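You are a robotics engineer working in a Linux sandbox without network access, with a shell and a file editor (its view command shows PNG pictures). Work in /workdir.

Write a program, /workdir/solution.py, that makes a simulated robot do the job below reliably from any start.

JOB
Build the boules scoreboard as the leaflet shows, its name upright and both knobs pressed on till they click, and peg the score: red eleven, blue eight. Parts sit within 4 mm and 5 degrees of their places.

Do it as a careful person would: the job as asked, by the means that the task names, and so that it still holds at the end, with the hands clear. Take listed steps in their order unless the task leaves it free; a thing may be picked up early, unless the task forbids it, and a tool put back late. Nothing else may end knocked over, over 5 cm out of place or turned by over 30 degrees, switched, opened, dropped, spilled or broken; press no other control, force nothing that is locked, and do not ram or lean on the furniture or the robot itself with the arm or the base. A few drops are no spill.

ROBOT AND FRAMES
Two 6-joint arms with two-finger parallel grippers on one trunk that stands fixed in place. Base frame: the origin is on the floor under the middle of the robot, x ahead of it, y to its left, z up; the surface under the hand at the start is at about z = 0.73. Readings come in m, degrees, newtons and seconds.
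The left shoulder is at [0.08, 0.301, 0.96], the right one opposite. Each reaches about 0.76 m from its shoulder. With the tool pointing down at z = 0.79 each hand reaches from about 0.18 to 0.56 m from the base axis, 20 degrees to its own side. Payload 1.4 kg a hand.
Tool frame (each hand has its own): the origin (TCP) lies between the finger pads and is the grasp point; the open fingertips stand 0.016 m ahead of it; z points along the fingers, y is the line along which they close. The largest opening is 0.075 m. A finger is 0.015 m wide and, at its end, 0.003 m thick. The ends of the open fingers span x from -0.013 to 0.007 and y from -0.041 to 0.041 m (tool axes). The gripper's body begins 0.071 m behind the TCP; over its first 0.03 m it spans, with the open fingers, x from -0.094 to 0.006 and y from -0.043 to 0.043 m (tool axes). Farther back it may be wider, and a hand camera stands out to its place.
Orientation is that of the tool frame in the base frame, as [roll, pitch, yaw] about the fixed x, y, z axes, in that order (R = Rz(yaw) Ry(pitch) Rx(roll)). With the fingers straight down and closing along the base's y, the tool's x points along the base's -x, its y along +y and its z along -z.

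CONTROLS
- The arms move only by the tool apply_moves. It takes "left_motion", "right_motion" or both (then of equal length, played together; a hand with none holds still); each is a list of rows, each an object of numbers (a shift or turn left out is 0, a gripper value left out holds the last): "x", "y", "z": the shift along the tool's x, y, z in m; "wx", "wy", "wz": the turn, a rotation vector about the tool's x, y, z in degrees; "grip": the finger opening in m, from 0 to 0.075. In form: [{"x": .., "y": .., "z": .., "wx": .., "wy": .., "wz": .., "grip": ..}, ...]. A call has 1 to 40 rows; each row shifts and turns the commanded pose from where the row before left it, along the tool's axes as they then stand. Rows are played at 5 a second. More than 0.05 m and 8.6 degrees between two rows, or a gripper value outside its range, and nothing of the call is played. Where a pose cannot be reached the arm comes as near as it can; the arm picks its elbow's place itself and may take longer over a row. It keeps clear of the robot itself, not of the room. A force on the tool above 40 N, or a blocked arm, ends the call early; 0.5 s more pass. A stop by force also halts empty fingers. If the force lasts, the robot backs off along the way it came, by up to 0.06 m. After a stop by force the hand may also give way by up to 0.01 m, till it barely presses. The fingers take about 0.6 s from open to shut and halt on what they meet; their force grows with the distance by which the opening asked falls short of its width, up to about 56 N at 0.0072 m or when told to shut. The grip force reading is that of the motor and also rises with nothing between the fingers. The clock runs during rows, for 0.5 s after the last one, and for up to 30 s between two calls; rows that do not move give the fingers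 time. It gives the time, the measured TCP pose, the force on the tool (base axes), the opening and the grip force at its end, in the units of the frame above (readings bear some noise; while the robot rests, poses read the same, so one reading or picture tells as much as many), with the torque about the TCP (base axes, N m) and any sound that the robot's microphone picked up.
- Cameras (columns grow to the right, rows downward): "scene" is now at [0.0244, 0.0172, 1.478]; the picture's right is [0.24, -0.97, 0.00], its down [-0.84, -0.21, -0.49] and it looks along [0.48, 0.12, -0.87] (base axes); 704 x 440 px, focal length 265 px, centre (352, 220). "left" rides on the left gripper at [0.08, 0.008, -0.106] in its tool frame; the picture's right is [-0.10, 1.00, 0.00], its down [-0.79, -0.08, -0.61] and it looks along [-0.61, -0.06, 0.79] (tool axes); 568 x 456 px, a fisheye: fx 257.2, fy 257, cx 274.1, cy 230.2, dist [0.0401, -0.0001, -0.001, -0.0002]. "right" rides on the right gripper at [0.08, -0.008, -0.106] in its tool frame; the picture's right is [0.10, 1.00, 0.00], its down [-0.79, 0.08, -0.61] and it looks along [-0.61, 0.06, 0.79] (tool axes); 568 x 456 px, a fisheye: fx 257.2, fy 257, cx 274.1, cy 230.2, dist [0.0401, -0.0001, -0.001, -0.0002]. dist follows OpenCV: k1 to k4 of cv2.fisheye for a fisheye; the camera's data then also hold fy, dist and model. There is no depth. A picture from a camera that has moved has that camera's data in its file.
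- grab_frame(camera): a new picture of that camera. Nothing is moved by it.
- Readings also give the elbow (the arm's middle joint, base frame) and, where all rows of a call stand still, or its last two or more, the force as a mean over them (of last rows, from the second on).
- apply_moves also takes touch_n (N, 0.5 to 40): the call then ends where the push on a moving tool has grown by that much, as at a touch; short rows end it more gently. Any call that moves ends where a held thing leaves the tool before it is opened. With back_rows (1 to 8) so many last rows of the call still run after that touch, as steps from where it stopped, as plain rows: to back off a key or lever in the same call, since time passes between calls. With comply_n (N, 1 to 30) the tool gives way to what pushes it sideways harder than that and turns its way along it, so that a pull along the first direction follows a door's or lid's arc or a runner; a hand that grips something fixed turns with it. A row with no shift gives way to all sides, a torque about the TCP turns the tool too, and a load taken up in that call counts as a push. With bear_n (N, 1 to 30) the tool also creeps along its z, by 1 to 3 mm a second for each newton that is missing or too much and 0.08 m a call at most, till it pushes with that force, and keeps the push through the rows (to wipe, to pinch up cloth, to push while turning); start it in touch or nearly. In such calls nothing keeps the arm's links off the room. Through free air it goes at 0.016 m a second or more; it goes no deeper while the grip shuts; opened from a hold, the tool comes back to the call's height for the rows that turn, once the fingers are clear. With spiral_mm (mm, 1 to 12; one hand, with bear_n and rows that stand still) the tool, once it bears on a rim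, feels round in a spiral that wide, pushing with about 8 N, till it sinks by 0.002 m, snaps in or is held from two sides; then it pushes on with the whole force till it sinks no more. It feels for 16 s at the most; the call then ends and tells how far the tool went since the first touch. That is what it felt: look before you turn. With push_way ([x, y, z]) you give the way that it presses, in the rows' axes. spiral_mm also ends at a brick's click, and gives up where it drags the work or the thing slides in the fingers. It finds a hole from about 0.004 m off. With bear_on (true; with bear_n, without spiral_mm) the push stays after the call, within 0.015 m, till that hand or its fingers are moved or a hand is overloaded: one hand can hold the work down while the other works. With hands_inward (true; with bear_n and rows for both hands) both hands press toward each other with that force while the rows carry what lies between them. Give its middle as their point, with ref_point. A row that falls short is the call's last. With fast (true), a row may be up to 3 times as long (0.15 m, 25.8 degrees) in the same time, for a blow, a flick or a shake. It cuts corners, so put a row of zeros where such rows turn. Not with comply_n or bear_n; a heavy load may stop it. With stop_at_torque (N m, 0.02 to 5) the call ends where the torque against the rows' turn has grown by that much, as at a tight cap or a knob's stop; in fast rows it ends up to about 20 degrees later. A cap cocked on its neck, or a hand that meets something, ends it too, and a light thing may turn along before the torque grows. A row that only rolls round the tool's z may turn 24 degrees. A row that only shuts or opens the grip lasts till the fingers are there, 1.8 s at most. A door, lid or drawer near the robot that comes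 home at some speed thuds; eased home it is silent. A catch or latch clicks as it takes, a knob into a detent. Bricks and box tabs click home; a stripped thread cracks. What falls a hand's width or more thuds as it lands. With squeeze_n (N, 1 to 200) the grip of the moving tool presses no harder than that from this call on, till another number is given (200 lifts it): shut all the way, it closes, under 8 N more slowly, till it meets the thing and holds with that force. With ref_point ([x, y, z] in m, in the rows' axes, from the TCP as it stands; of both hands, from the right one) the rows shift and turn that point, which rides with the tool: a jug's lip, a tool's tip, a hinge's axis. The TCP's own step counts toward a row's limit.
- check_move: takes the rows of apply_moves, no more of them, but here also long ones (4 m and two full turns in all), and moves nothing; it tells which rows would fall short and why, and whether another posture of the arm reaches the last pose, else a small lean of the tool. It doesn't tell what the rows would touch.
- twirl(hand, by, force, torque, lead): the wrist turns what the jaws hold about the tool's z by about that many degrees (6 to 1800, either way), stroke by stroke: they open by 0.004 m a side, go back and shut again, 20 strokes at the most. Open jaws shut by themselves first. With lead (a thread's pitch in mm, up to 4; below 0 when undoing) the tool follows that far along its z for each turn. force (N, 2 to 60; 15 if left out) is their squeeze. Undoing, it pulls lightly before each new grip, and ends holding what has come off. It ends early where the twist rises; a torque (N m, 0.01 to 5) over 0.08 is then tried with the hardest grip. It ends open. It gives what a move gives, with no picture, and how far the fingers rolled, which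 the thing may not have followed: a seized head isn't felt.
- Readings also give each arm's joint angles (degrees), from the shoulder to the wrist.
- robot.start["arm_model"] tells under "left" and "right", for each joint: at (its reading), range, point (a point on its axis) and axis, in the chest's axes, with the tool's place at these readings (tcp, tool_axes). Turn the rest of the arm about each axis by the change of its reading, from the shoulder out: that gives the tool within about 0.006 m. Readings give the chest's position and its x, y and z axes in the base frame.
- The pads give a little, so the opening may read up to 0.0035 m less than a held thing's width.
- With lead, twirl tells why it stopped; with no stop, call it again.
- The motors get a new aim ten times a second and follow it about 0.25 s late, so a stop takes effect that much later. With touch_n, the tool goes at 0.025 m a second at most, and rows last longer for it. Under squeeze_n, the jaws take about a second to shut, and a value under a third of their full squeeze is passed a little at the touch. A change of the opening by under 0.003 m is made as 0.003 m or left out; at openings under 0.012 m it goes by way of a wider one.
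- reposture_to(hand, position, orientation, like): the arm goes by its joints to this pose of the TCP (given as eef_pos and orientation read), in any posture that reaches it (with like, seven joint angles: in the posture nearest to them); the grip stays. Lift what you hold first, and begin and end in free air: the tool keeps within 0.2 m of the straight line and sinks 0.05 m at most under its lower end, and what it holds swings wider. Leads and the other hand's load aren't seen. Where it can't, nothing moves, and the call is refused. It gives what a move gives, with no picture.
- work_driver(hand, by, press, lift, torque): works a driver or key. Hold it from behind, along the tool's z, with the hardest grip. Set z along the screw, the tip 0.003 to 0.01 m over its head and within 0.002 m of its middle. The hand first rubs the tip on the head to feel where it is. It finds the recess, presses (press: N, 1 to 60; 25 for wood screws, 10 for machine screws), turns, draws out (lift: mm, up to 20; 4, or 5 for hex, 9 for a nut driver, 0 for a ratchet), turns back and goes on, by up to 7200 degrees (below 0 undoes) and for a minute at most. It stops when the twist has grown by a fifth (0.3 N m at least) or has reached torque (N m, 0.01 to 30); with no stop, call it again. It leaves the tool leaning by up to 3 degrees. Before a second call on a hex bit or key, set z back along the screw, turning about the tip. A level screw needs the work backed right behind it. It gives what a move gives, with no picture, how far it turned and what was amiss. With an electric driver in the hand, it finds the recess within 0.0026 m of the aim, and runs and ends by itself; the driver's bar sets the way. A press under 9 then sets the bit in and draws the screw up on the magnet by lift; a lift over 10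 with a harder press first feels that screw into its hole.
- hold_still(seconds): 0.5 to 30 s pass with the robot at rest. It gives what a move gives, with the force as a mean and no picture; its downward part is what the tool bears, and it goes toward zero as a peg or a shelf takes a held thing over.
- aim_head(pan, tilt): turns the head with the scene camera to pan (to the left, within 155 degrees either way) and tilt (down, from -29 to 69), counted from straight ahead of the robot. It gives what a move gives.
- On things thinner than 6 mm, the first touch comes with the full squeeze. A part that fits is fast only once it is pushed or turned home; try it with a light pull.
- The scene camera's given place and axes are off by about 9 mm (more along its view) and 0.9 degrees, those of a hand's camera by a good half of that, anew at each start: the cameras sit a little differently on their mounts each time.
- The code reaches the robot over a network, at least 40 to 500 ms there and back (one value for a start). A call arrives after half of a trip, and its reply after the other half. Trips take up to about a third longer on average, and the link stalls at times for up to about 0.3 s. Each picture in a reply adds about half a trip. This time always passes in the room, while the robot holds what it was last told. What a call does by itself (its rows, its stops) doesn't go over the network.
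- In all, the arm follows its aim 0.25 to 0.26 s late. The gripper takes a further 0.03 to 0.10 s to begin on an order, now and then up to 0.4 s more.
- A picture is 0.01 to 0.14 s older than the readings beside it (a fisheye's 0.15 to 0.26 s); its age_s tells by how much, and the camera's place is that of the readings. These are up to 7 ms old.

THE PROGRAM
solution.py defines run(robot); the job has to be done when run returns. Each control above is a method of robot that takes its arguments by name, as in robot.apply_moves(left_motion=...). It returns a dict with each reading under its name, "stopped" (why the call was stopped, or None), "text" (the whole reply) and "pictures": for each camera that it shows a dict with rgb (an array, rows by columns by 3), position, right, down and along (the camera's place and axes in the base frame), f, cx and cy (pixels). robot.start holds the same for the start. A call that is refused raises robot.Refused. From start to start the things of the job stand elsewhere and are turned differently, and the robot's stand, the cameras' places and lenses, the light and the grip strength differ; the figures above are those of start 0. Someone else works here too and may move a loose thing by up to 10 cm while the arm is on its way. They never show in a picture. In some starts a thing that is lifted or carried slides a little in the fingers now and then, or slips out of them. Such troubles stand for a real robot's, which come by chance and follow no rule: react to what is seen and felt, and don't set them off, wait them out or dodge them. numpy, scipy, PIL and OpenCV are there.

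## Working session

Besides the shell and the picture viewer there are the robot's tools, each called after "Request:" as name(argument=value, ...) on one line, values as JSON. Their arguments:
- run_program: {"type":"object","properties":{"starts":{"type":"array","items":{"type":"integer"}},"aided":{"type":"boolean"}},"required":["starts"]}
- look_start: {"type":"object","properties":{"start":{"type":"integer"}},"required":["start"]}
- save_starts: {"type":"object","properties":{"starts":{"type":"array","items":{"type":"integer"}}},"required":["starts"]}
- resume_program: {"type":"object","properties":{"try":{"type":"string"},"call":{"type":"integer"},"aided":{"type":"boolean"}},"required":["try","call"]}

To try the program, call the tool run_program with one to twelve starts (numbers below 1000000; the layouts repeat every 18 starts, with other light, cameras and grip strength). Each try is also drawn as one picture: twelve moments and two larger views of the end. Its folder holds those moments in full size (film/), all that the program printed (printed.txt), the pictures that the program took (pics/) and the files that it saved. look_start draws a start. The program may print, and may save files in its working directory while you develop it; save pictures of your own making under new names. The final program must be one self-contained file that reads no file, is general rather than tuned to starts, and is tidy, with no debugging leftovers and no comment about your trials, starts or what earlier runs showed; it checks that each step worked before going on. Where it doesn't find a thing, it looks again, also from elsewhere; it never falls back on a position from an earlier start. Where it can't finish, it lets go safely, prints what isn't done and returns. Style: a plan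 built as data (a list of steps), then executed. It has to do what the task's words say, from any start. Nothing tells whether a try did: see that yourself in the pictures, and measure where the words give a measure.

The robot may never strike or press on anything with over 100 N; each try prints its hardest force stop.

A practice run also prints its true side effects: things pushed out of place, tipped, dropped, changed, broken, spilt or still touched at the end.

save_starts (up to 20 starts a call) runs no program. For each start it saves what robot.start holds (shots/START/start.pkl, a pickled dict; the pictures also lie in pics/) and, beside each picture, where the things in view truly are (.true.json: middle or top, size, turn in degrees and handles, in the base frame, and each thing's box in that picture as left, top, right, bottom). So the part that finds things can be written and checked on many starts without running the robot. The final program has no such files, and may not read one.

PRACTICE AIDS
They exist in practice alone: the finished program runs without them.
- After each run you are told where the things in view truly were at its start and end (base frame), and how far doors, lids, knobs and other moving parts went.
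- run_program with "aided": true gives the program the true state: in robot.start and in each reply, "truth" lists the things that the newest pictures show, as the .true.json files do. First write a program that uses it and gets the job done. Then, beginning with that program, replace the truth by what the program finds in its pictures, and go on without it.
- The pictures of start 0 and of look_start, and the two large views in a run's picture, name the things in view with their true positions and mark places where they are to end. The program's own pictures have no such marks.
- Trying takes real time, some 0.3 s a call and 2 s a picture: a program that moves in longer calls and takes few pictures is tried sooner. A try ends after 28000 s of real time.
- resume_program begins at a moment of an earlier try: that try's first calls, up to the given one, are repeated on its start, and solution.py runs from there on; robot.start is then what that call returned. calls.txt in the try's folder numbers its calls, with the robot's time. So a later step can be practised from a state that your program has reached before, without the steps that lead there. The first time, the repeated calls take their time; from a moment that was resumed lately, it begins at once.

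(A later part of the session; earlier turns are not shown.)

```bash
cd /workdir; wc -l src/*; cat src/h_job.py
```

```text
   222 src/a_geometry.py
   296 src/b_shapes.py
   121 src/c_picture.py
   264 src/d_world.py
   392 src/e_arms.py
   239 src/f_paths.py
   282 src/g_grips.py
   533 src/h_job.py
    65 src/i_plan.py
  2414 total


# ---------------------------------------------------------------- the job

# Looks over the table: how far each arm is turned outward, and how far the hands lean.
SURVEY = [((35, 5), 28), ((-5, -30), 28), ((-35, 10), 0), ((10, -35), 0), ((70, 35), 25), ((35, -5), 5)]
CLEARLY = 2.0            # the merit of a thing that is seen beyond doubt


def seat_pose(things, name):
    """Where a part belongs, going by the parts that it goes into."""
    seat = SEATS[name]
    poses = [things[base].pose @ inv(SEATS[base].pose) @ seat.pose for base in seat.bases]
    if len(poses) == 1:
        return poses[0]
    left, right = (apply(pose, tip + seat.depth * Z) for pose, tip in zip(poses, seat.tips))
    x, z = unit(right - left), unit(sum(poses)[:3, 2])
    return frame([x, np.cross(z, x), z], (left + right) / 2 - seat.depth * z)


def nearest_twin(kind, pose, other):
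    """Of the turns that leave a thing the same, the one that takes its pose nearest to another."""
    return kind.twins[np.argmin(apart(pose @ kind.twins, other)[1])]


def misfit(things, body):
    """How far a part is out of its seat, and how far off its line."""
    seat, home = SEATS[body.name], seat_pose(things, body.name)
    tip, way = np.mean(seat.tips, 0), np.array(seat.way)
    offset = apply(inv(home) @ body.pose @ inv(nearest_twin(body.kind, home, body.pose)), tip) - tip
    return -offset @ way, norm(np.cross(offset, way))


def engaged(things, body):
    """Whether a part is at least a little way into its seat."""
    if body.name == "foot":
        return False
    out, aside = misfit(things, body)
    return -0.02 < out < SEATS[body.name].depth - 0.001 and aside < 0.008


class Fitting:
    """A held part on the way into its seat, where it is to be let go so far short."""

    def __init__(self, things, arm, twin, short):
        self.things, self.arm, self.twin, self.short = things, arm, twin, short
        self.body, self.seat = arm.load, SEATS[arm.load.name]
        if engaged(things, self.body):
            self.twin = nearest_twin(self.body.kind, self.home, self.body.pose)

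    @property
    def home(self):
        return seat_pose(self.things, self.body.name)

    @property
    def way(self):
        return self.home[:3, :3] @ self.seat.way

    @property
    def tip(self):
        """In the tool's frame."""
        return apply(self.body.rel @ inv(self.twin), np.mean(self.seat.tips, 0))

    @property
    def out(self):
        """How far the part has still to go."""
        return (apply(self.aim(0.0), self.tip) - apply(self.arm.tool.pose, self.tip)) @ self.way

    def aim(self, out):
        """The tool's pose with the part in line with its seat and so far out of it."""
        return move(-out * self.way) @ self.home @ self.twin @ inv(self.body.rel)


class Job(Mover):
    """What the plan's steps do, and how they are checked."""

    def __init__(self, world):
        super().__init__(world)
        self.things, self.table = world.things, None
        self.placed, self.doubted = set(), set()
        self.surveyed = self.inspected = False

    # ------------------------------------------------------------ checks

    def is_surveyed(self):
        return self.surveyed

    def has_site(self):
        return self.table is not None

    def knows_all(self):
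        return all(body.known for body in self.things.values())

    def has_room(self):
        return self.has_site() and (any(arm.load for arm in self.world.arms) or not self.obstacles())

    def is_placed(self, name):
        if name != "foot" or not self.has_site():
            return name in self.placed
        distance, degrees = apart(self.things[name].pose, self.table.site)
        return self.things[name].parent is None and distance < 0.02 and degrees < 8

    def is_inspected(self):
        return self.inspected

    def obstacles(self):
        """Loose parts that lie on the board's site or can still be got from behind it, but for the one whose turn it is."""
        table, turns = self.table, [name for name in SEATS if not self.is_placed(name)]
        return [body for body in table.loose() if [body.name] != turns[:1]
                and (table.in_the_way(body, table.site) or body in table.shut_in and table.can_take(body, self.world.known()))]

    # ------------------------------------------------------------ finding things

    def look(self, *cameras, target=None):
        """New pictures; loose things that aren't where they were are sought in them, the target most readily."""
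        world, views = self.world, self.world.look(*cameras)
        for body in world.known():
            if body.parent is None and sum(map(world.merit, world.family(body))) < (0 if target and target.rides_on(body) else -1.2):
                world.search(body, views, (*body.centre[:2], 0.16))
        if any(body.seated for body in world.known()):
            self.table.site = self.things["foot"].pose
        return views

    def survey(self):
        """Looks over the table with the arms out of the way, then from the hands; what no hand saw clearly counts as not found."""
        world, sure = self.world, set()
        loose = [body for name, body in self.things.items() if name not in IN_HOLDER]
        for arm in world.arms:
            self.travel(arm, arm.polar(-arm.chain.side * heading(arm.tool.pose[:3, 3] - arm.chain.base), 0.2, 0.99, 10))
            self.park(arm)
        views = self.look("scene")
        for body in loose:
            world.search(body, views)
        for k, (outwards, lean) in enumerate(SURVEY):
            for arm, outward in sorted(zip(world.arms, outwards), key=lambda pair: -pair[1]):
                self.travel(arm, arm.polar(outward, 0.28, 1.02, lean, 20 * (-1) ** (k + 1)))
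            views = self.look(*HANDS)
            sure = {body for body in loose if body.known and world.merit(body) > (-0.5 if body in sure else CLEARLY)}
            for body in set(loose) - sure:
                self.lose(body, tumbled=False)
            sure |= {body for body in loose if body not in sure and world.search(body, views) and world.merit(body) > CLEARLY}
            if k >= 2 and len(sure) == len(loose):
                break
        for body in set(loose) - sure:
            self.lose(body, tumbled=False)
        self.surveyed = True

    def choose_site(self):
        self.table = Table(self.world)
        self.table.choose_site()

    def lose(self, body, tumbled=True):
        body.tumbled |= tumbled
        for member in self.world.family(body):
            if member.known and self.surveyed:
                self.ghosts.append(Ghost(member.shape, member.pose))
            member.known = False
            self.placed.discard(member.name)

    def watch(self, place, width):
        """Pictures of a stretch of table round a place, from both free hands and from the head."""
        across = place + self.random.normal(size=3)
        for arm in self.world.arms:
            if not arm.load and not self.observe(arm, place + np.outer((-0.5, 0.5), width * Y), across):
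                self.park(arm)
            across = arm.camera.pose[:3, 3]
        return self.look(*HANDS, "scene")

    def find(self):
        """Looks for a lost thing where it was last, and then farther and farther from there."""
        body = next(body for body in self.things.values() if not body.known)
        last = np.r_[body.centre[:2], TABLE]
        x, y = grid((0.3, 0.52), np.arange(-0.4, 0.7, 0.2))
        places = [body.centre, last] + sorted(np.c_[x, y, np.full(len(x), TABLE)], key=lambda place: norm(place - last))
        for k, place in enumerate(places):
            if self.recognise(body, self.watch(place, 0.24 if k else 0.08)):
                if body.parent or norm(body.centre - place) < 0.03:
                    return
                # What was seen off to one side has to bear a close look.
                self.lose(body, tumbled=False)
                if self.recognise(body, self.watch(body.centre, 0.04)):
                    return
        raise Trouble("can't find the " + body.name)

    def recognise(self, body, views):
        """Whether the pictures show a lost thing in the holder, in its seat or lying loose."""
        world, holder = self.world, self.things["holder"]
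        if body.name in IN_HOLDER:
            pose = holder.pose @ move(np.array(IN_HOLDER[body.name]) * MM)
            if apart(pose, body.pose)[0] < 0.25 and world.spot(body, views, holder, [pose], spread(1.5, 2)):
                return True
        bases = SEATS[body.name].bases if body.name in SEATS else ()
        if bases and all(map(self.is_placed, bases)) and misfit(self.things, body)[1] < 0.04 and self.spot_seated(body, views):
            return True
        return world.search(body, views)

    def spot_seated(self, body, views):
        """Whether the pictures show a part in its seat, however deep."""
        seat, home = SEATS[body.name], seat_pose(self.things, body.name)
        poses = [home @ move(-out * np.array(seat.way)) for out in np.arange(0, min(seat.depth, 0.06), 0.006)]
        return self.world.spot(body, views, self.things[seat.bases[0]], poses, spread((0.6, 0.6, 3), 1))

    # ------------------------------------------------------------ taking and leaving

    def take(self, body, leg):
        """Takes a part up, or only grips it if it is in its seat; where it has been moved, nothing is taken."""
        arm, planned, lifts = leg.arm, body.pose @ leg.twin, not body.seated
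        opening = leg.grip.width + 2 * body.kind.spare
        self.park(self.other(arm))
        self.fingers(arm, opening)
        self.travel(arm, arm.angles(planned @ leg.grip.pose @ shift(z=-STANDOFF)))
        for back, tolerance in ((0.028, 0.004), (0.018, 0.0015)):
            self.look(arm.hand, target=body)
            self.check_place(arm, body)
            pose = body.pose @ nearest_twin(body.kind, body.pose, planned)
            distance, degrees = apart(pose, planned)
            if distance > 0.02 or degrees > 12:
                return
            tool = pose @ leg.grip.pose
            self.settle(arm, tool @ shift(z=-back), tolerance, tool[:3, 2])
        self.doubted.discard(body)
        self.approach(arm, tool, 0.0013)
        if apart(tool, arm.tool.pose)[0] > 0.007:
            self.back_off(arm)
            raise Trouble("something stops the fingers before the " + body.name)
        if self.fingers(arm, 0.0, squeeze_n=body.kind.squeeze)["stopped"]:
            self.fingers(arm, 0.0, squeeze_n=min(body.kind.squeeze, 7))
            self.fingers(arm, 0.0, squeeze_n=body.kind.squeeze)
        if not -0.005 < arm.gap - leg.grip.width < 0.003:
            self.fingers(arm, max(opening, arm.gap + 0.008))
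            self.lose(body)
            self.back_off(arm)
            raise Trouble("missed the " + body.name)
        # The pads centre the thing and square it up.
        held = leg.grip.pose @ twist(untwist(inv(tool) @ arm.tool.pose) * (1, 0, 1, 0, 1, 0))
        body.settle(arm.tool, inv(held), in_pads(held, 1.5, 2) + spread(0.3, 0.8))
        arm.load, arm.burden, arm.grip = body, body.kind.weight, held
        # Held chalk looks much like a strip of the table, so pictures of it only count once it has missed its hole.
        body.trusted = body.name == "chalk"
        if lifts:
            self.approach(arm, shift(z=LIFT) @ arm.tool.pose, 0.007)
        self.look_at_load(arm, arm.hand)

    def check_place(self, arm, body):
        """A part that doesn't show where it is thought to be is sought from elsewhere before the fingers go there."""
        if self.world.merit(body) < 0 and body not in self.doubted:
            self.doubted.add(body)
            holder = self.things["holder"]
            gone = body.parent is holder and sum(map(self.world.merit, self.world.family(holder))) < 0
            self.lose(holder if gone else body, tumbled=False)
            self.back_off(arm)
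            raise Trouble("the " + body.name + " isn't where it was")

    def look_at_load(self, arm, *cameras, moved=True):
        """New pictures of a held part, which may have slid in the fingers if it has been moved."""
        self.check_load(arm)
        if moved and not arm.load.trusted:
            arm.load.loosen(in_pads(inv(arm.load.rel), 1.5, 1.5))
        self.look(*cameras, target=self.things["foot"])
        self.check_load(arm)

    def check_load(self, arm):
        body = arm.load
        if arm.gap < min(grip.width for grip in body.kind.grips) / 3:
            arm.load, arm.burden, body.known = None, 0.0, False
            self.world.lay(body, body.pose, LOOSE)
            self.lose(body)
            raise Trouble("the " + body.name + " slipped out")

    def release(self, arm):
        """Opens the fingers and draws them back."""
        body, arm.load = arm.load, None
        self.fingers(arm, arm.gap + 2 * body.kind.spare)
        self.back_off(arm)

    def put(self, arm, pose):
        """Lays the held thing down on the table in a pose."""
        body = arm.load
        self.park(self.other(arm))
        self.travel(arm, arm.angles(shift(z=LIFT) @ pose @ arm.hold))
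        self.look_at_load(arm, arm.hand)
        self.settle(arm, shift(z=0.018) @ pose @ arm.hold, 0.003, Z)
        self.approach(arm, shift(z=-0.001) @ pose @ arm.hold, 0.0025)
        self.relax(arm)
        body.tumbled &= bool(body.failures)
        if body.name == "slate":
            body.settle(self.things["holder"], inv(self.things["holder"].pose) @ pose, spread(1.5, 1))
        else:
            self.world.lay(body, self.world.at_rest(body), LAID)
        self.release(arm)
        self.look(arm.hand, target=body)

    def set_down(self, arm):
        """Leaves a held part in its seat if it is part way in, the slate in its holder, and others on a free spot."""
        body, holder = arm.load, self.things["holder"]
        if engaged(self.things, body):
            return self.leave(Fitting(self.things, arm, None, 0.0))
        try:
            if body.name == "slate":
                slot = Stop(body.kind, holder.pose @ move(np.array(IN_HOLDER["slate"]) * MM))
                leg = Transfer(self.world.arms, body, set(self.world.known()) - {holder}).anywhere([slot])
            else:
                leg = self.next_leg(body, aside=True)[1]
        except NoGrip:
            # It is lowered to the table as it hangs from the hand.
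            spheres, tool, body.tumbled = self.space(arm).spheres, hand_axes(lean=15), True
            tool = shift(z=0.002 - (apply(tool, spheres[:, :3])[:, 2] - spheres[:, 3]).min()) @ tool
            leg = Transfer(self.world.arms, body, self.world.known()).anywhere(self.table.spots(body, rest=tool @ inv(arm.hold)))
        self.put(arm, leg.stop.poses[leg.choice])

    # ------------------------------------------------------------ putting together

    def insert(self, fitting):
        across, clicks = fitting.arm.camera.pose[:3, 3], self.world.clicks
        for _ in range(3):
            if not engaged(self.things, fitting.body):
                across = self.line_up(fitting, across)
            if (self.enter(fitting) and not self.wedged(fitting)) or not self.withdraw(fitting):
                break
            fitting.body.trusted = False
        else:
            fitting.body.tumbled = True
            raise Trouble("the " + fitting.body.name + " won't go in")
        try:
            if fitting.seat.clicks and fitting.out < 0.006:
                self.press(fitting)
        finally:
            if self.world.clicks > clicks and fitting.seat.clicks:
                self.placed.add(fitting.body.name)
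            self.leave(fitting)
        if not self.verify(fitting.body):
            raise Trouble("the " + fitting.body.name + " isn't home")

    def line_up(self, fitting, across):
        """Holds a part just before its seat, watched by the other hand across a line of sight; where that one looked from."""
        arm, seat, watcher, home = fitting.arm, fitting.seat, self.other(fitting.arm), fitting.home
        if apart(arm.tool.pose, fitting.aim(seat.depth + 0.01))[0] > 0.02:
            self.park(watcher)
            self.travel(arm, arm.angles(fitting.aim(seat.depth + 0.02)))
            across = arm.camera.pose[:3, 3]
        swept = [(shape, move(fitting.way * deeper) @ T) for shape, T in arm.solids() for deeper in (0.02, fitting.out)]
        self.observe(watcher, apply(home, np.array(seat.tips)) - seat.depth * fitting.way, across, swept)
        for first, above, tolerance in ((True, 0.01, 0.003), (False, 0.007, 0.0013)):
            self.look_at_load(arm, *HANDS, moved=first)
            if apart(home, fitting.home)[0] > 0.02:
                raise Trouble("the board has moved")
            self.settle(arm, fitting.aim(seat.depth + above), tolerance, fitting.way, fitting.tip)
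        self.glide(arm, fitting.aim(seat.depth - 0.002), 0.05)
        return watcher.camera.pose[:3, 3]

    def enter(self, fitting):
        """Feels a part into its seat; whether it went in far enough to be let go."""
        arm, seat, stalls, stirs, least = fitting.arm, fitting.seat, 0, 0, fitting.out
        while stalls < 4 and stirs < 15:
            out = fitting.out
            inside = seat.depth - out
            if misfit(self.things, fitting.body)[1] > 0.009:
                return False
            if out < fitting.short + (0.003 if stalls > 1 or fitting.short else 0.002 if stalls else 0.0015):
                if not fitting.short and not seat.clicks:
                    self.bed(fitting)
                return True
            if inside > 0.003 and not stalls:
                self.glide(arm, fitting.aim(max(out - min(2 * inside, 0.02), fitting.short - 0.003)), 0.1)
            else:
                radius, stirs = 0.001 if inside > 0.003 else 0.002 + 0.001 * stalls, stirs + 1
                force = min(seat.touch, seat.swing / arm.swing(fitting.way, fitting.tip)) * (1 + stalls / 2)
                self.stir(arm, fitting.aim(out), fitting.tip, fitting.way, force, radius, seat.sway)
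            stalls, least = 0 if fitting.out < least - 0.001 else stalls + 1, min(least, fitting.out)
            if stirs % 4 == 3:
                self.look_at_load(arm, *HANDS, moved=False)
                stirs, least = stirs + 1, fitting.out
        return engaged(self.things, fitting.body) and fitting.out < max(*seat.slides, min(seat.depth / 2, 0.015))

    def wedged(self, fitting):
        """Whether the slate runs beside a groove, which shows in the posts being forced apart."""
        if fitting.body.name != "slate":
            return False
        self.look_at_load(fitting.arm, *HANDS, moved=False)
        return angle(*(self.things[name].pose[:3, 2] for name in fitting.seat.bases)) > 2.8

    def bed(self, fitting):
        """Bears on a part till it goes no deeper."""
        for _ in range(4):
            out = fitting.out
            self.stir(fitting.arm, fitting.aim(out), fitting.tip, fitting.way, 1.7 * fitting.seat.touch, 0.0005, fitting.seat.sway)
            if fitting.out > out - 0.001:
                break

    def withdraw(self, fitting):
        """Works a part back out of its seat; whether it came free."""
        arm, seat, stalls = fitting.arm, fitting.seat, 0
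        while stalls < 4 and fitting.out < seat.depth + 0.005:
            out = fitting.out
            back = move(-0.012 * fitting.way) @ (fitting.aim(out) if engaged(self.things, fitting.body) else arm.tool.pose)
            self.glide(arm, back, 0.1)
            if fitting.out < out + 0.004:
                self.stir(arm, fitting.aim(fitting.out), fitting.tip, fitting.way, -seat.touch, 0.001, seat.sway)
            stalls += fitting.out < out + 0.004
        return stalls < 4

    def press(self, fitting):
        """Presses ever harder till it clicks, as long as something holds against it."""
        arm, q, clicks = fitting.arm, fitting.arm.angles(fitting.aim(0.0)), self.world.clicks
        rest = arm.orders([q], rubs=False)[0]
        for force in np.arange(6, min(arm.strength(q) + 3, 36), 2.5):
            if self.world.clicks == clicks and fitting.out > -0.005 - 0.0004 * force:
                self.play(arm, np.linspace(arm.order, rest + arm.strain(q, force * fitting.way, fitting.tip), 4)[1:])

    def leave(self, fitting):
        """Lets go of a part in its seat."""
        body, base = fitting.body, self.things[fitting.seat.bases[0]]
        if not fitting.short:
            self.relax(fitting.arm, 0.5 * fitting.seat.touch * fitting.way)
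        out = fitting.out if fitting.out > fitting.short + 0.004 else 0.0
        depth = 0.4 if body.name in self.placed else 3.0
        body.settle(base, inv(base.pose) @ move(-out * fitting.way) @ fitting.home, spread((0.5, 0.5, depth), 0.8))
        self.release(fitting.arm)

    def evidence(self, body):
        """How clearly the newest pictures showed a part all the way in its seat."""
        out, aside = misfit(self.things, body)
        return self.world.merit(body) if out < 0.003 and aside < 0.004 else -CLEARLY

    def verify(self, body):
        """Looks whether a part is home, from other sides if need be; a knob is home once it has clicked."""
        base, seen, evidence = self.things[SEATS[body.name].bases[0]], False, 0.0
        for arm in (None, *self.world.arms):
            if arm:
                self.observe(arm, np.array([body.centre]), self.other(arm).camera.pose[:3, 3], thing=body)
            views = self.look(*HANDS)
            if SEATS[body.name].clicks:
                return body.name in self.placed
            if self.world.merit(body) > 0 or self.spot_seated(body, views):
                seen, evidence = True, max(evidence + self.evidence(body), 0.0)
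                if evidence > CLEARLY:
                    body.settle(base, inv(base.pose) @ seat_pose(self.things, body.name), spread(0.4, 0.6))
                    self.placed.add(body.name)
                    return True
        self.placed.discard(body.name)
        if not seen:
            self.lose(body)
        return False

    # ------------------------------------------------------------ whole steps

    def next_leg(self, body, aside):
        """The goal of a part's way and its next leg; a part that is only put aside goes where it will be handy."""
        name, site = body.name, self.table.site
        goal = seat_stop(name, site @ SEATS[name].pose if aside or name == "foot" else seat_pose(self.things, name))
        if body.parent is None:
            self.world.lay(body, self.world.at_rest(body), LAID)
        transfer = Transfer(self.world.arms, body, self.world.known())
        if not aside:
            return goal, transfer.plan(goal, lambda: [] if body.seated or engaged(self.things, body) else self.table.spots(body))
        goal.things, spots = self.table.standing(name, site), self.table.spots(body)
        for spot in spots:
            spot.things = transfer.things + self.table.board(body)
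        try:
            return goal, transfer.plan(goal, lambda: spots, direct=False)
        except NoGrip:
            return goal, transfer.anywhere(self.table.spots(body))

    def bring(self, name, aside=False):
        """Takes a part to its place, or only out of the way; one that is still in the hand is taken anew if it can be."""
        body, self.inspected, self.ghosts = self.things[name], False, []
        self.table.seed += 1
        for arm in self.world.arms:
            arm.wariness *= bool(body.failures)
            if arm.load and not arm.load.name == name == "slate":
                self.set_down(arm)
        if body.seated and not body.failures and self.verify(body):
            return
        for _ in range(10):
            if not body.known:
                raise Trouble("lost the " + name)
            goal, leg = self.next_leg(body, aside)
            try:
                if leg.arm.load is not body:
                    self.take(body, leg)
                elif leg.stop is goal and name != "foot":
                    return self.insert(Fitting(self.things, leg.arm, goal.twins[leg.choice], goal.slides[leg.choice]))
                else:
                    self.put(leg.arm, leg.stop.poses[leg.choice])
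                    if aside or leg.stop is goal:
                        return
            except Trouble:
                body.failures.append((leg.arm, leg.grip.pose))
                raise
        raise Trouble("too many regrasps")

    def place(self, name, aside=False):
        """Brings a part to its place; where no grip does, a thing that lies close by is moved, and it is looked at anew."""
        try:
            self.bring(name, aside)
        except NoGrip:
            body = self.things[name]
            for arm in self.world.arms:
                if arm.load:
                    self.set_down(arm)
            near = [other for other in self.table.loose() if other is not body and self.world.crowded(body, body.pose, 0.05, [other])]
            if near:
                self.bring(near[self.random.integers(len(near))].name, aside=True)
            if body.parent is None:
                self.lose(body, tumbled=False)
            raise

    def clear_site(self):
        for body in self.random.permutation(self.obstacles()):
            self.table.shut_in.discard(body)
            self.place(body.name, aside=True)

    def inspect(self):
        """Looks at the whole board from its front."""
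        points = apply(self.things["foot"].pose, [(-0.08, -0.03, 0.02), (0.08, 0.0, 0.2)])
        for arm in self.world.arms:
            self.park(arm)
        for arm in self.world.arms:
            self.observe(arm, points, apply(self.things["foot"].pose, X))
        self.look(*HANDS, "scene")
        unsure = [self.things[name] for name in SEATS if name != "foot" and self.evidence(self.things[name]) < CLEARLY]
        self.inspected = all([self.verify(body) for body in unsure])

    def stand_down(self):
        """Lets go of whatever is held, and draws the hands back."""
        for arm, _ in itertools.product(self.world.arms, range(3)):
            try:
                if arm.load:
                    self.check_load(arm)
                    self.set_down(arm)
                self.park(arm)
            except Trouble as trouble:
                print("while letting go:", trouble)
```

```bash
cd /workdir; cat src/i_plan.py; cat src/b_shapes.py; ls runs | head -50
```

```text
# ---------------------------------------------------------------- the plan

@dataclass(eq=False)
class Step:
    words: str
    action: object           # what the job does,
    check: object            # and how it tells that this is done
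    arguments: tuple = ()


def placing(words, name):
    return Step(words, Job.place, Job.is_placed, (name,))


PLAN = [
    Step("look over the table", Job.survey, Job.is_surveyed),
    Step("know where all parts are", Job.find, Job.knows_all),
    Step("choose the board's site", Job.choose_site, Job.has_site),
    Step("make room for the board", Job.clear_site, Job.has_room),
    placing("lay the foot ready", "foot"),
    placing("stand the red post on the left", "red post"),
    placing("stand the blue post on the right", "blue post"),
    placing("slide the slate between the posts", "slate"),
    placing("put the name bar on, upright", "name bar"),
    placing("press the left knob on till it clicks", "first knob"),
    placing("press the right knob on till it clicks", "second knob"),
    placing("stand the chalk in its hole", "chalk"),
    placing("lay the jack on its ring", "jack"),
    placing(f"peg red {SCORE['red']}", "first peg"),
    placing(f"peg blue {SCORE['blue']}", "second peg"),
    Step("look the board over", Job.inspect, Job.is_inspected),
]
TRIES = 8


def execute(job, plan):
    """Does the first step that isn't done, again and again; the steps that are left when one has had all its tries."""
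    tries, farthest = Counter(), 0
    while True:
        left = list(itertools.dropwhile(lambda step: step.check(job, *step.arguments), plan))
        if len(plan) - len(left) > farthest:
            tries, farthest = Counter(), len(plan) - len(left)
        if not left or tries[left[0]] == TRIES:
            return left
        step = left[0]
        tries[step] += 1
        try:
            for arm in job.world.arms:
                if arm.load:
                    job.look_at_load(arm, arm.hand)
            step.action(job, *step.arguments)
        except Trouble as trouble:
            print(f"{step.words}: {trouble}")


def run(robot):
    job = Job(World(robot))
    try:
        left = execute(job, PLAN)
    finally:
        job.stand_down()
    left = [step.words for step in left if not step.check(job, *step.arguments)]
    print("Not done: " + "; ".join(left) if left else "The board is built and the score is pegged.")


# ---------------------------------------------------------------- the parts' models (millimetres)

MM = 0.001
CUES = ("crease", "hole", "dark", "steel", "white", "wood", "red", "blue", "yellow", "orange", "brown")


class Shape:
    """A thing's looks and bulk: edges to find in pictures, and convex solids. Built in millimetres."""

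    def __init__(self):
        self.solids, self.blocks, self.rods, self.balls = [], [], [], []
        self.edges = np.zeros((0, 17))

    def solid(self, vertices):
        vertices = np.asarray(vertices, float) * MM
        planes = ConvexHull(vertices).equations
        self.solids.append(planes[np.unique(planes.round(5), axis=0, return_index=True)[1]])
        self.blocks.append((vertices.min(0), vertices.max(0)))
        return self

    @property
    def middle(self):
        return np.mean(self.blocks[0], axis=0)

    def spheres(self):
        """Centres and radii of spheres that fill the blocks."""
        rows = []
        for low, high in self.blocks:
            radius = (high - low).min() / 2
            counts = np.ceil((high - low - 2 * radius) / max(1.6 * radius, 0.012) - 1e-6).astype(int) + 1
            centres = grid(*[np.linspace(a + radius, b - radius, n) for a, b, n in zip(low, high, counts)])
            rows.append(np.column_stack(centres + [np.full(counts.prod(), radius)]))
        return np.vstack(rows)

    def _edge(self, points, along, out, face, other, cue):
        columns = [np.broadcast_to(np.asarray(v, float), points.shape) for v in (along, out, face, other)]
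        labels = np.tile([CUES.index(cue), norm(points[1] - points[0]) * MM], (len(points), 1))
        self.edges = np.vstack([self.edges, np.hstack([points * MM, labels] + columns)])

    def line(self, a, b, out, face, other, cue, gap=4):
        """A straight edge between two faces; out points away from the stuff that cue names."""
        a, b = np.asarray(a, float), np.asarray(b, float)
        points = np.linspace(a, b, max(3, round(norm(b - a) / gap)) + 2)[1:-1]
        self._edge(points, unit(b - a), out, face, other, cue)
        return self

    def box(self, low, high, cue=None, skip=()):
        """skip names the faces, like "-z", whose edges don't show."""
        ends = np.array([low, high], float)
        for u, i, j in itertools.product(range(3), (0, 1), (0, 1)):
            v = (u + 1) % 3
            if cue and "-+"[i] + "xyz"[u] not in skip and "-+"[j] + "xyz"[v] not in skip:
                a, b = ends.copy()
                a[u] = b[u] = ends[i, u]
                a[v] = b[v] = ends[j, v]
                one, two = np.eye(3)[u] * (2 * i - 1), np.eye(3)[v] * (2 * j - 1)
                self.line(a, b, one + two, one, two, cue)
        return self.solid(corners(low, high))

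    def patch(self, centre, u, v, cue, gap=2):
        """A rectangle with the half sides u and v, in the face that looks along u x v."""
        face = unit(np.cross(u, v))
        for out, along in ((u, v), (-u, v), (v, u), (-v, u)):
            self.line(centre + out - along, centre + out + along, out, face, face, cue, gap)
        return self

    def hole(self, centre, face, radius, count):
        rim = circle(face, count)
        self._edge(centre + radius * rim, np.cross(face, rim), rim, face, face, "hole")
        return self

    def rod(self, x, y, low, high, radius, cue, rims=()):
        """An upright cylinder; rims lists the ends (-1, 1) that show."""
        self.rods.append((np.array([x, y, low]) * MM, np.array([x, y, high]) * MM, radius * MM, CUES.index(cue)))
        ring = circle(Z, 24)
        for end in rims:
            centre = np.array([x, y, high if end > 0 else low])
            self._edge(centre + radius * ring, np.cross(Z, ring), ring + end * Z, end * Z, ring, cue)
        return self.solid(np.vstack([radius * circle(Z, 12) + (x, y, z) for z in (low, high)]))

    def ball(self, z, radius, cue):
        self.balls.append((z * MM * Z, radius * MM, CUES.index(cue)))
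        return self.solid(np.vstack([radius * (math.cos(a) * circle(Z, 8) + math.sin(a) * Z) + z * Z
                                     for a in (-1.3, -0.65, 0, 0.65, 1.3)]))

    def outline(self, eye):
        """The edge points that face an eye, as rows of place, cue, spacing, direction and outward way."""
        E = self.edges.copy()
        view = unit(eye - E[:, :3])
        facing = np.sort([(view * E[:, 11:14]).sum(1), (view * E[:, 14:17]).sum(1)], axis=0)
        flat = (E[:, 11:14] * E[:, 14:17]).sum(1) > 0.99
        E[(facing[0] > 0) & ~flat, 3] = CUES.index("crease")
        rows = [E[np.where(flat | (facing[0] > 0), facing[0] > 0.15, facing[1] > 0), :11]]
        for a, b, radius, cue in self.rods:
            off = (eye - a) * (1, 1, 0)
            c = min(radius / max(norm(off), 1e-6), 1.0)
            line = np.linspace(a, b, max(3, round(norm(b - a) / 0.002)) + 2)[1:-1]
            for side in (-1, 1) if c < 0.9 else ():
                out = c * unit(off) + side * math.sqrt(1 - c * c) * np.cross(Z, unit(off))
                rows.append(np.hstack([line + radius * out, np.tile(np.r_[cue, 0.002, Z, out], (len(line), 1))]))
        for centre, radius, cue in self.balls:
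            view, c = unit(eye - centre), min(radius / norm(eye - centre), 0.99)
            ring = circle(view, 48)
            out = c * view + math.sqrt(1 - c * c) * ring
            rows.append(np.hstack([centre + radius * out, np.tile([cue, radius / 8], (48, 1)), np.cross(view, ring), out]))
        return np.vstack(rows)

    def hides(self, eye, points, grow):
        """Which points lie in or behind the solids, grown by so much, as seen from the eye."""
        hidden = np.zeros(len(points), bool)
        for planes in self.solids:
            start = planes[:, :3] @ eye + planes[:, 3] - grow
            if start.max() > 0:
                slope = (points - eye) @ planes[:, :3].T + 1e-12
                t = -start / slope
                hidden |= np.where(slope < 0, t, 0).max(1) < np.where(slope >= 0, t, 1).min(1).clip(0, 1)
        return hidden


FOOT_TOP, HOLDER_TOP, POST_HEIGHT, BAR_HEIGHT, TENON = 25.6, 22.0, 165.0, 24.0, 18.0
SIDE = {"red": -1, "blue": 1}
CHALK_HOLE, RING = (25.0, -26.0), (-25.0, -26.0)


def mortise(colour):
    return np.array([65.0 * SIDE[colour], 22.0, FOOT_TOP])


def score_hole(points):
    """Even scores run up a post's left side and odd ones up its right."""
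    return np.array([10.0 if points % 2 else -10.0, -9.0, 16.0 + 21.0 * (points // 2)])


def foot_shape():
    """It stands on z = 0 with its front to -y; so do the other parts."""
    shape = Shape().box((-110, -52, 0), (110, 52, FOOT_TOP), "wood")
    for colour in SIDE:
        shape.patch(mortise(colour), 16.5 * X, 6.3 * Y, "hole")
    return shape.hole(np.r_[CHALK_HOLE, FOOT_TOP], Z, 6.4, 20).rod(*RING, FOOT_TOP, 31, 15, "crease", (1,))


def post_shape(colour):
    left, right = sorted((20 * SIDE[colour], -26 * SIDE[colour]))
    shape = Shape().box((left, -9, 0), (right, 9, POST_HEIGHT), colour)
    for points in range(14):
        shape.hole(score_hole(points), -Y, 2.7, 8)
    return shape.box((-16, -6, -TENON), (16, 6, 0), "wood", ("+z",)).rod(0, 0, POST_HEIGHT, POST_HEIGHT + 34, 4, "wood")


def bar_shape():
    shape = Shape().box((-95, -12, 0), (95, 12, BAR_HEIGHT), "wood")
    for x in (-65, 65):
        shape.hole(np.array([x, 0, BAR_HEIGHT]), Z, 4.4, 16).hole(x * X, -Z, 4.4, 16)
    return shape


def leaflet_shape():
    """A panel that leans back from its lower edge; its brown plan view stands out."""
    up = np.array([0, math.sin(math.radians(28)), math.cos(math.radians(28))])
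    plan = 101.5 * X + 50 * up
    shape = Shape().patch(153 * up, 210 * X, 149 * up, "white", 12).patch(plan, 72.5 * X, 34 * up, "wood", 4)
    shape.solid([plan + x * X + h * up + y * Y for x in (-72.5, 72.5) for h in (-34, 34) for y in (0, 5)])
    for k in range(8):
        shape.solid([x * X + (37.7 * k + h) * up + y * Y for x in (-210, 210) for h in (0, 37.7) for y in (0, 170 - 22 * k)])
    return shape


@dataclass
class Grip:
    pose: np.ndarray         # the tool's, in the thing's frame
    width: float
    cost: float


def pinches(width, points, closing, ahead, tilts, pads, cost):
    """Grips that close along an axis, tilted about it from ahead, with a point at a place (x, z) on the pads."""
    grips = []
    for point, tilt, (x, z), side in itertools.product(points, tilts, pads, (1, -1)):
        way = turn(closing, tilt)[:3, :3] @ ahead
        pose = frame([np.cross(side * closing, way), side * closing, way], np.array(point) * MM) @ shift(-x * MM, 0, -z * MM)
        grips.append(Grip(pose, width * MM, cost(point, tilt) + 0.1 * (z - pads[0][1])))
    return grips


def resting(shape, *turns):
    """The shape, turned in these ways, with its middle over the origin and its lowest point on z = 0."""
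    poses = []
    for T in turns:
        T = T @ move(-shape.middle)
        lowest = min(apply(T, corners(*block))[:, 2].min() for block in shape.blocks)
        poses.append(shift(z=-lowest) @ T)
    return poses


@dataclass(eq=False)
class Kind:
    """What is known of a kind of thing beforehand."""
    shape: Shape
    cue: str                 # the stuff that it is sought by
    rests: list              # how it can lie on the table, the usual way first
    twins: np.ndarray        # turns that leave it the same
    grips: list = ()
    squeeze: float = 50.0
    weight: float = 0.1
    spare: float = 0.008     # between it and each open finger
    contrast: float = 1.0    # how well its edges show


SAME, HALVES, ROUND = turn(Z, [0]), turn(Z, [0, 180]), turn(Z, np.arange(0, 360, 15))
UPRIGHT, LYING = np.eye(4), turn(X, -90)


def make_kinds():
    foot, bar, holder = foot_shape(), bar_shape(), Shape().box((-110, -25, 0), (110, 25, HOLDER_TOP), "brown")
    slate, leaflet = Shape().box((-43.5, -3, 0), (43.5, 3, 160), "dark"), leaflet_shape()
    jack, chalk = Shape().ball(0, 15, "orange"), Shape().rod(0, 0, 0, 60, 6, "white", (-1, 1))
    knob = Shape().ball(19, 15, "steel").rod(0, 0, 0, 10, 12.5, "steel", (-1,))
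    peg = Shape().rod(0, 0, -15.7, 0, 7.2, "yellow", (-1, 1)).rod(0, 0, -17.3, -15.7, 5.6, "yellow", (-1,)).rod(0, 0, 0, 16, 2.5, "wood", (1,))
    walls = [pinches(2 * half, [(x, y, FOOT_TOP) for x in (-65, 65)], Y, -Z, span(30, 5), [(-4, -0.5)], lambda p, t: abs(t) / 12)
             for y, half in ((40.1, 11.9), (-18.1, 33.9))]
    kinds = {
        "foot": Kind(foot, "wood", resting(foot, UPRIGHT), SAME, walls[0] + walls[1], 200, 4.8, 0.0035),
        "bar": Kind(bar, "wood", resting(bar, UPRIGHT, LYING), HALVES,
                    pinches(24, [(x, 0, 12) for x in span(30, 15)], Y, -Z, span(60, 10), [(0, 4), (0, 8)], lambda p, t: abs(p[0]) / 30),
                    200, 0.8),
        "holder": Kind(holder, "brown", resting(holder, UPRIGHT), SAME),
        "leaflet": Kind(leaflet, "wood", resting(leaflet, UPRIGHT), SAME),
        "slate": Kind(slate, "dark", resting(slate, LYING, UPRIGHT), HALVES,
                      pinches(6, [(x, 0, z) for x in span(24, 12) for z in (146, 153)], Y, -Z, span(80, 5), [(0, 3)],
                              lambda p, t: abs(p[0]) / 30 + (p[2] - 146) / 20), 200, 2.2),
        "jack": Kind(jack, "orange", resting(jack, UPRIGHT), (ROUND[:, None] @ turn(X, span(60, 15))).reshape(-1, 4, 4),
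                     pinches(30, [(0, 0, 0)], X, -Z, [0], [(0, 4), (0, 8)], lambda p, t: 0), 25),
        "chalk": Kind(chalk, "white", resting(chalk, LYING, UPRIGHT), ROUND,
                      pinches(12, [(0, 0, 44), (0, 0, 52)], X, -Z, np.arange(0, 121, 10), [(0, 4), (0, 9), (2, 11.5)],
                              lambda p, t: (p[2] - 44) / 20)
                      + pinches(60, [(0, 0, 30)], Z, Y, span(40, 10), [(1, 9)], lambda p, t: 3), 35),
        "knob": Kind(knob, "steel", resting(knob, UPRIGHT, turn(X, -82)), ROUND,
                     pinches(30, [(0, 0, 19)], X, -Z, np.r_[0:41:10, 46, 52, 60:101:10], [(-1, 2), (0, 7)], lambda p, t: t / 60)
                     + pinches(34, [(0, 0, 17)], Z, Y, span(30, 15), [(0, 4)], lambda p, t: 2)
                     + pinches(37, [(1, 0, 16)], unit(X - Z), Y, span(30, 15), [(0, 4)], lambda p, t: 4)
                     + pinches(37, [(-1, 0, 16)], unit(X + Z), Y, span(30, 15), [(0, 4)], lambda p, t: 4),
                     200, 0.6, contrast=0.92),
        "peg": Kind(peg, "yellow", resting(peg, LYING, UPRIGHT), ROUND,
                    pinches(14, [(0, 0, -12), (0, 0, -9)], X, Z, np.arange(40, 131, 5), [(1, 9), (2, 11), (3, 12)], lambda p, t: t / 60)
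                    + pinches(14, [(0, 0, -9)], X, Z, (50, 52.5, 55, 125, 127.5, 130), [(-3, 12.5)], lambda p, t: 4)
                    + pinches(33.5, [(0, 0, -0.75)], Z, Y, span(40, 10), [(1, 8)], lambda p, t: 2)
                    + pinches(33.5, [(0, 0, -0.75)], Z, Y, (-40, -35, 35, 40), [(-2, 10)], lambda p, t: 4), 40, contrast=0.87),
    }
    for colour in SIDE:
        post = post_shape(colour)
        kinds[colour] = Kind(post, colour, resting(post, *(LYING @ turn(Z, [0, 180, 90, -90]))), SAME,
                             pinches(46, [(-3 * SIDE[colour], 0, z) for z in range(30, 141, 15)], X, Y, np.arange(-70, 41, 5),
                                     [(0, 4), (0, 8)], lambda p, t: abs(p[2] - 70) / 60), 200, 0.95)
    return kinds


KINDS = make_kinds()
PARTS = {"foot": "foot", "red post": "red", "blue post": "blue", "holder": "holder", "name bar": "bar", "slate": "slate",
         "leaflet": "leaflet", "jack": "jack", "chalk": "chalk", "first knob": "knob", "second knob": "knob",
         "first peg": "peg", "second peg": "peg"}
IN_HOLDER = {"slate": (-55, 0, 6), "chalk": (32, 0, 6), "jack": (86, 0, 37)}


# ---------------------------------------------------------------- the robot's model

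OPEN = 0.075
CAMERA_MOUNTS = {"left": twist(np.r_[0.0795, 0.0078, -0.1068, np.radians([-28.5, -31.4, 91.7])]),
                 "right": twist(np.r_[0.0795, -0.0076, -0.1059, np.radians([-30.6, -27.75, 81.05])])}
JAW_OUTLINE = [
    [(-42.7, -37.5, -39.1), (-16.3, -37.5, -0.8), (-3.7, -37.5, 13.2), (5.6, -37.5, 13.4)],
    [(7.2, -39.6, 13.5), (8, -44.2, -14.3), (7.9, -61.8, -55.9), (7.2, -62.5, -63.5), (-21.4, -63, -63.3)],
    [(7.2, 37.5, 14.1), (-3.9, 37.5, 13.9), (-16.7, 37.5, 0.6), (-28, 37.5, -17.3)],
    [(-25.3, 59.4, -70.5), (6.2, 61.2, -69.1), (4.7, 62.2, -51.8), (7.2, 59.6, -49.1), (7.4, 44.5, -13.8), (7.3, 39.9, 12.3)],
    [(7.4, 26.4, -65.2), (8.2, 5, -65.7)],
    [(-41, -30.2, -98.6), (-39.3, -29.1, -89.2)],
    [(-31.7, 27.3, -91.2), (-30.9, 27.7, -99.4)],
]
FINGER_PROFILE = [(14, -5, 3), (6, -12, 5), (-4, -20, 7), (-15, -27, 10), (-29, -37, 16), (-45, -48, 22), (-61, -62, 26)]
PALM = Shape().box((-94, -43, -105), (8, 43, -64)).rod(-44, 0, -215, -105, 31, "dark").box((-14, -22, -135), (101, 22, -110))
FINGERS = {side: Shape().solid([(x, side * y, z) for z, far, thick in FINGER_PROFILE + [(-70, -62, 25)]
                                for x, y in ((far, 0), (8, 0), (8, thick - 1), (0.4 * far, thick - 1))]) for side in (-1, 1)}
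TRUNK = Shape().box((-70, -450, 815), (165, 450, 892)).box((-60, -45, 892), (40, 45, 1330))
LIMB, WRIST = Shape().box((-20, -42, -42), (280, 42, 42)), Shape().box((-30, -35, -35), (100, 35, 95))


def jaw_shape(hand):
    """The open jaws' outline as their own camera sees it; the right hand mirrors the left."""
    shape, mirror = Shape(), 1 if hand == "left" else -1
    for line in JAW_OUTLINE:
        line = np.array(line) * (1, mirror, 1)
        for a, b in zip(line, line[1:]):
            view = unit(CAMERA_MOUNTS[hand][:3, 3] / MM - a)
            shape.line(a, b, mirror * np.cross(b - a, view), view, view, "dark", 2.5)
    return shape
014_start12
014_start2
015_start18
015_start19
015_start21
015_start22
015_start23
015_start25
015_start26
015_start28
015_start29
015_start31
015_start33
015_start35
016_start18
016_start19
016_start21
016_start22
016_start23
016_start25
016_start26
016_start29
016_start33
016_start35
017_start36
017_start38
017_start39
017_start40
017_start41
017_start42
017_start43
017_start45
017_start47
017_start48
017_start50
017_start51
018_start37
018_start44
018_start46
018_start49
018_start52
018_start53
018_start56
018_start58
018_start59
018_start60
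018_start63
018_start65
019_start72
019_start73
```

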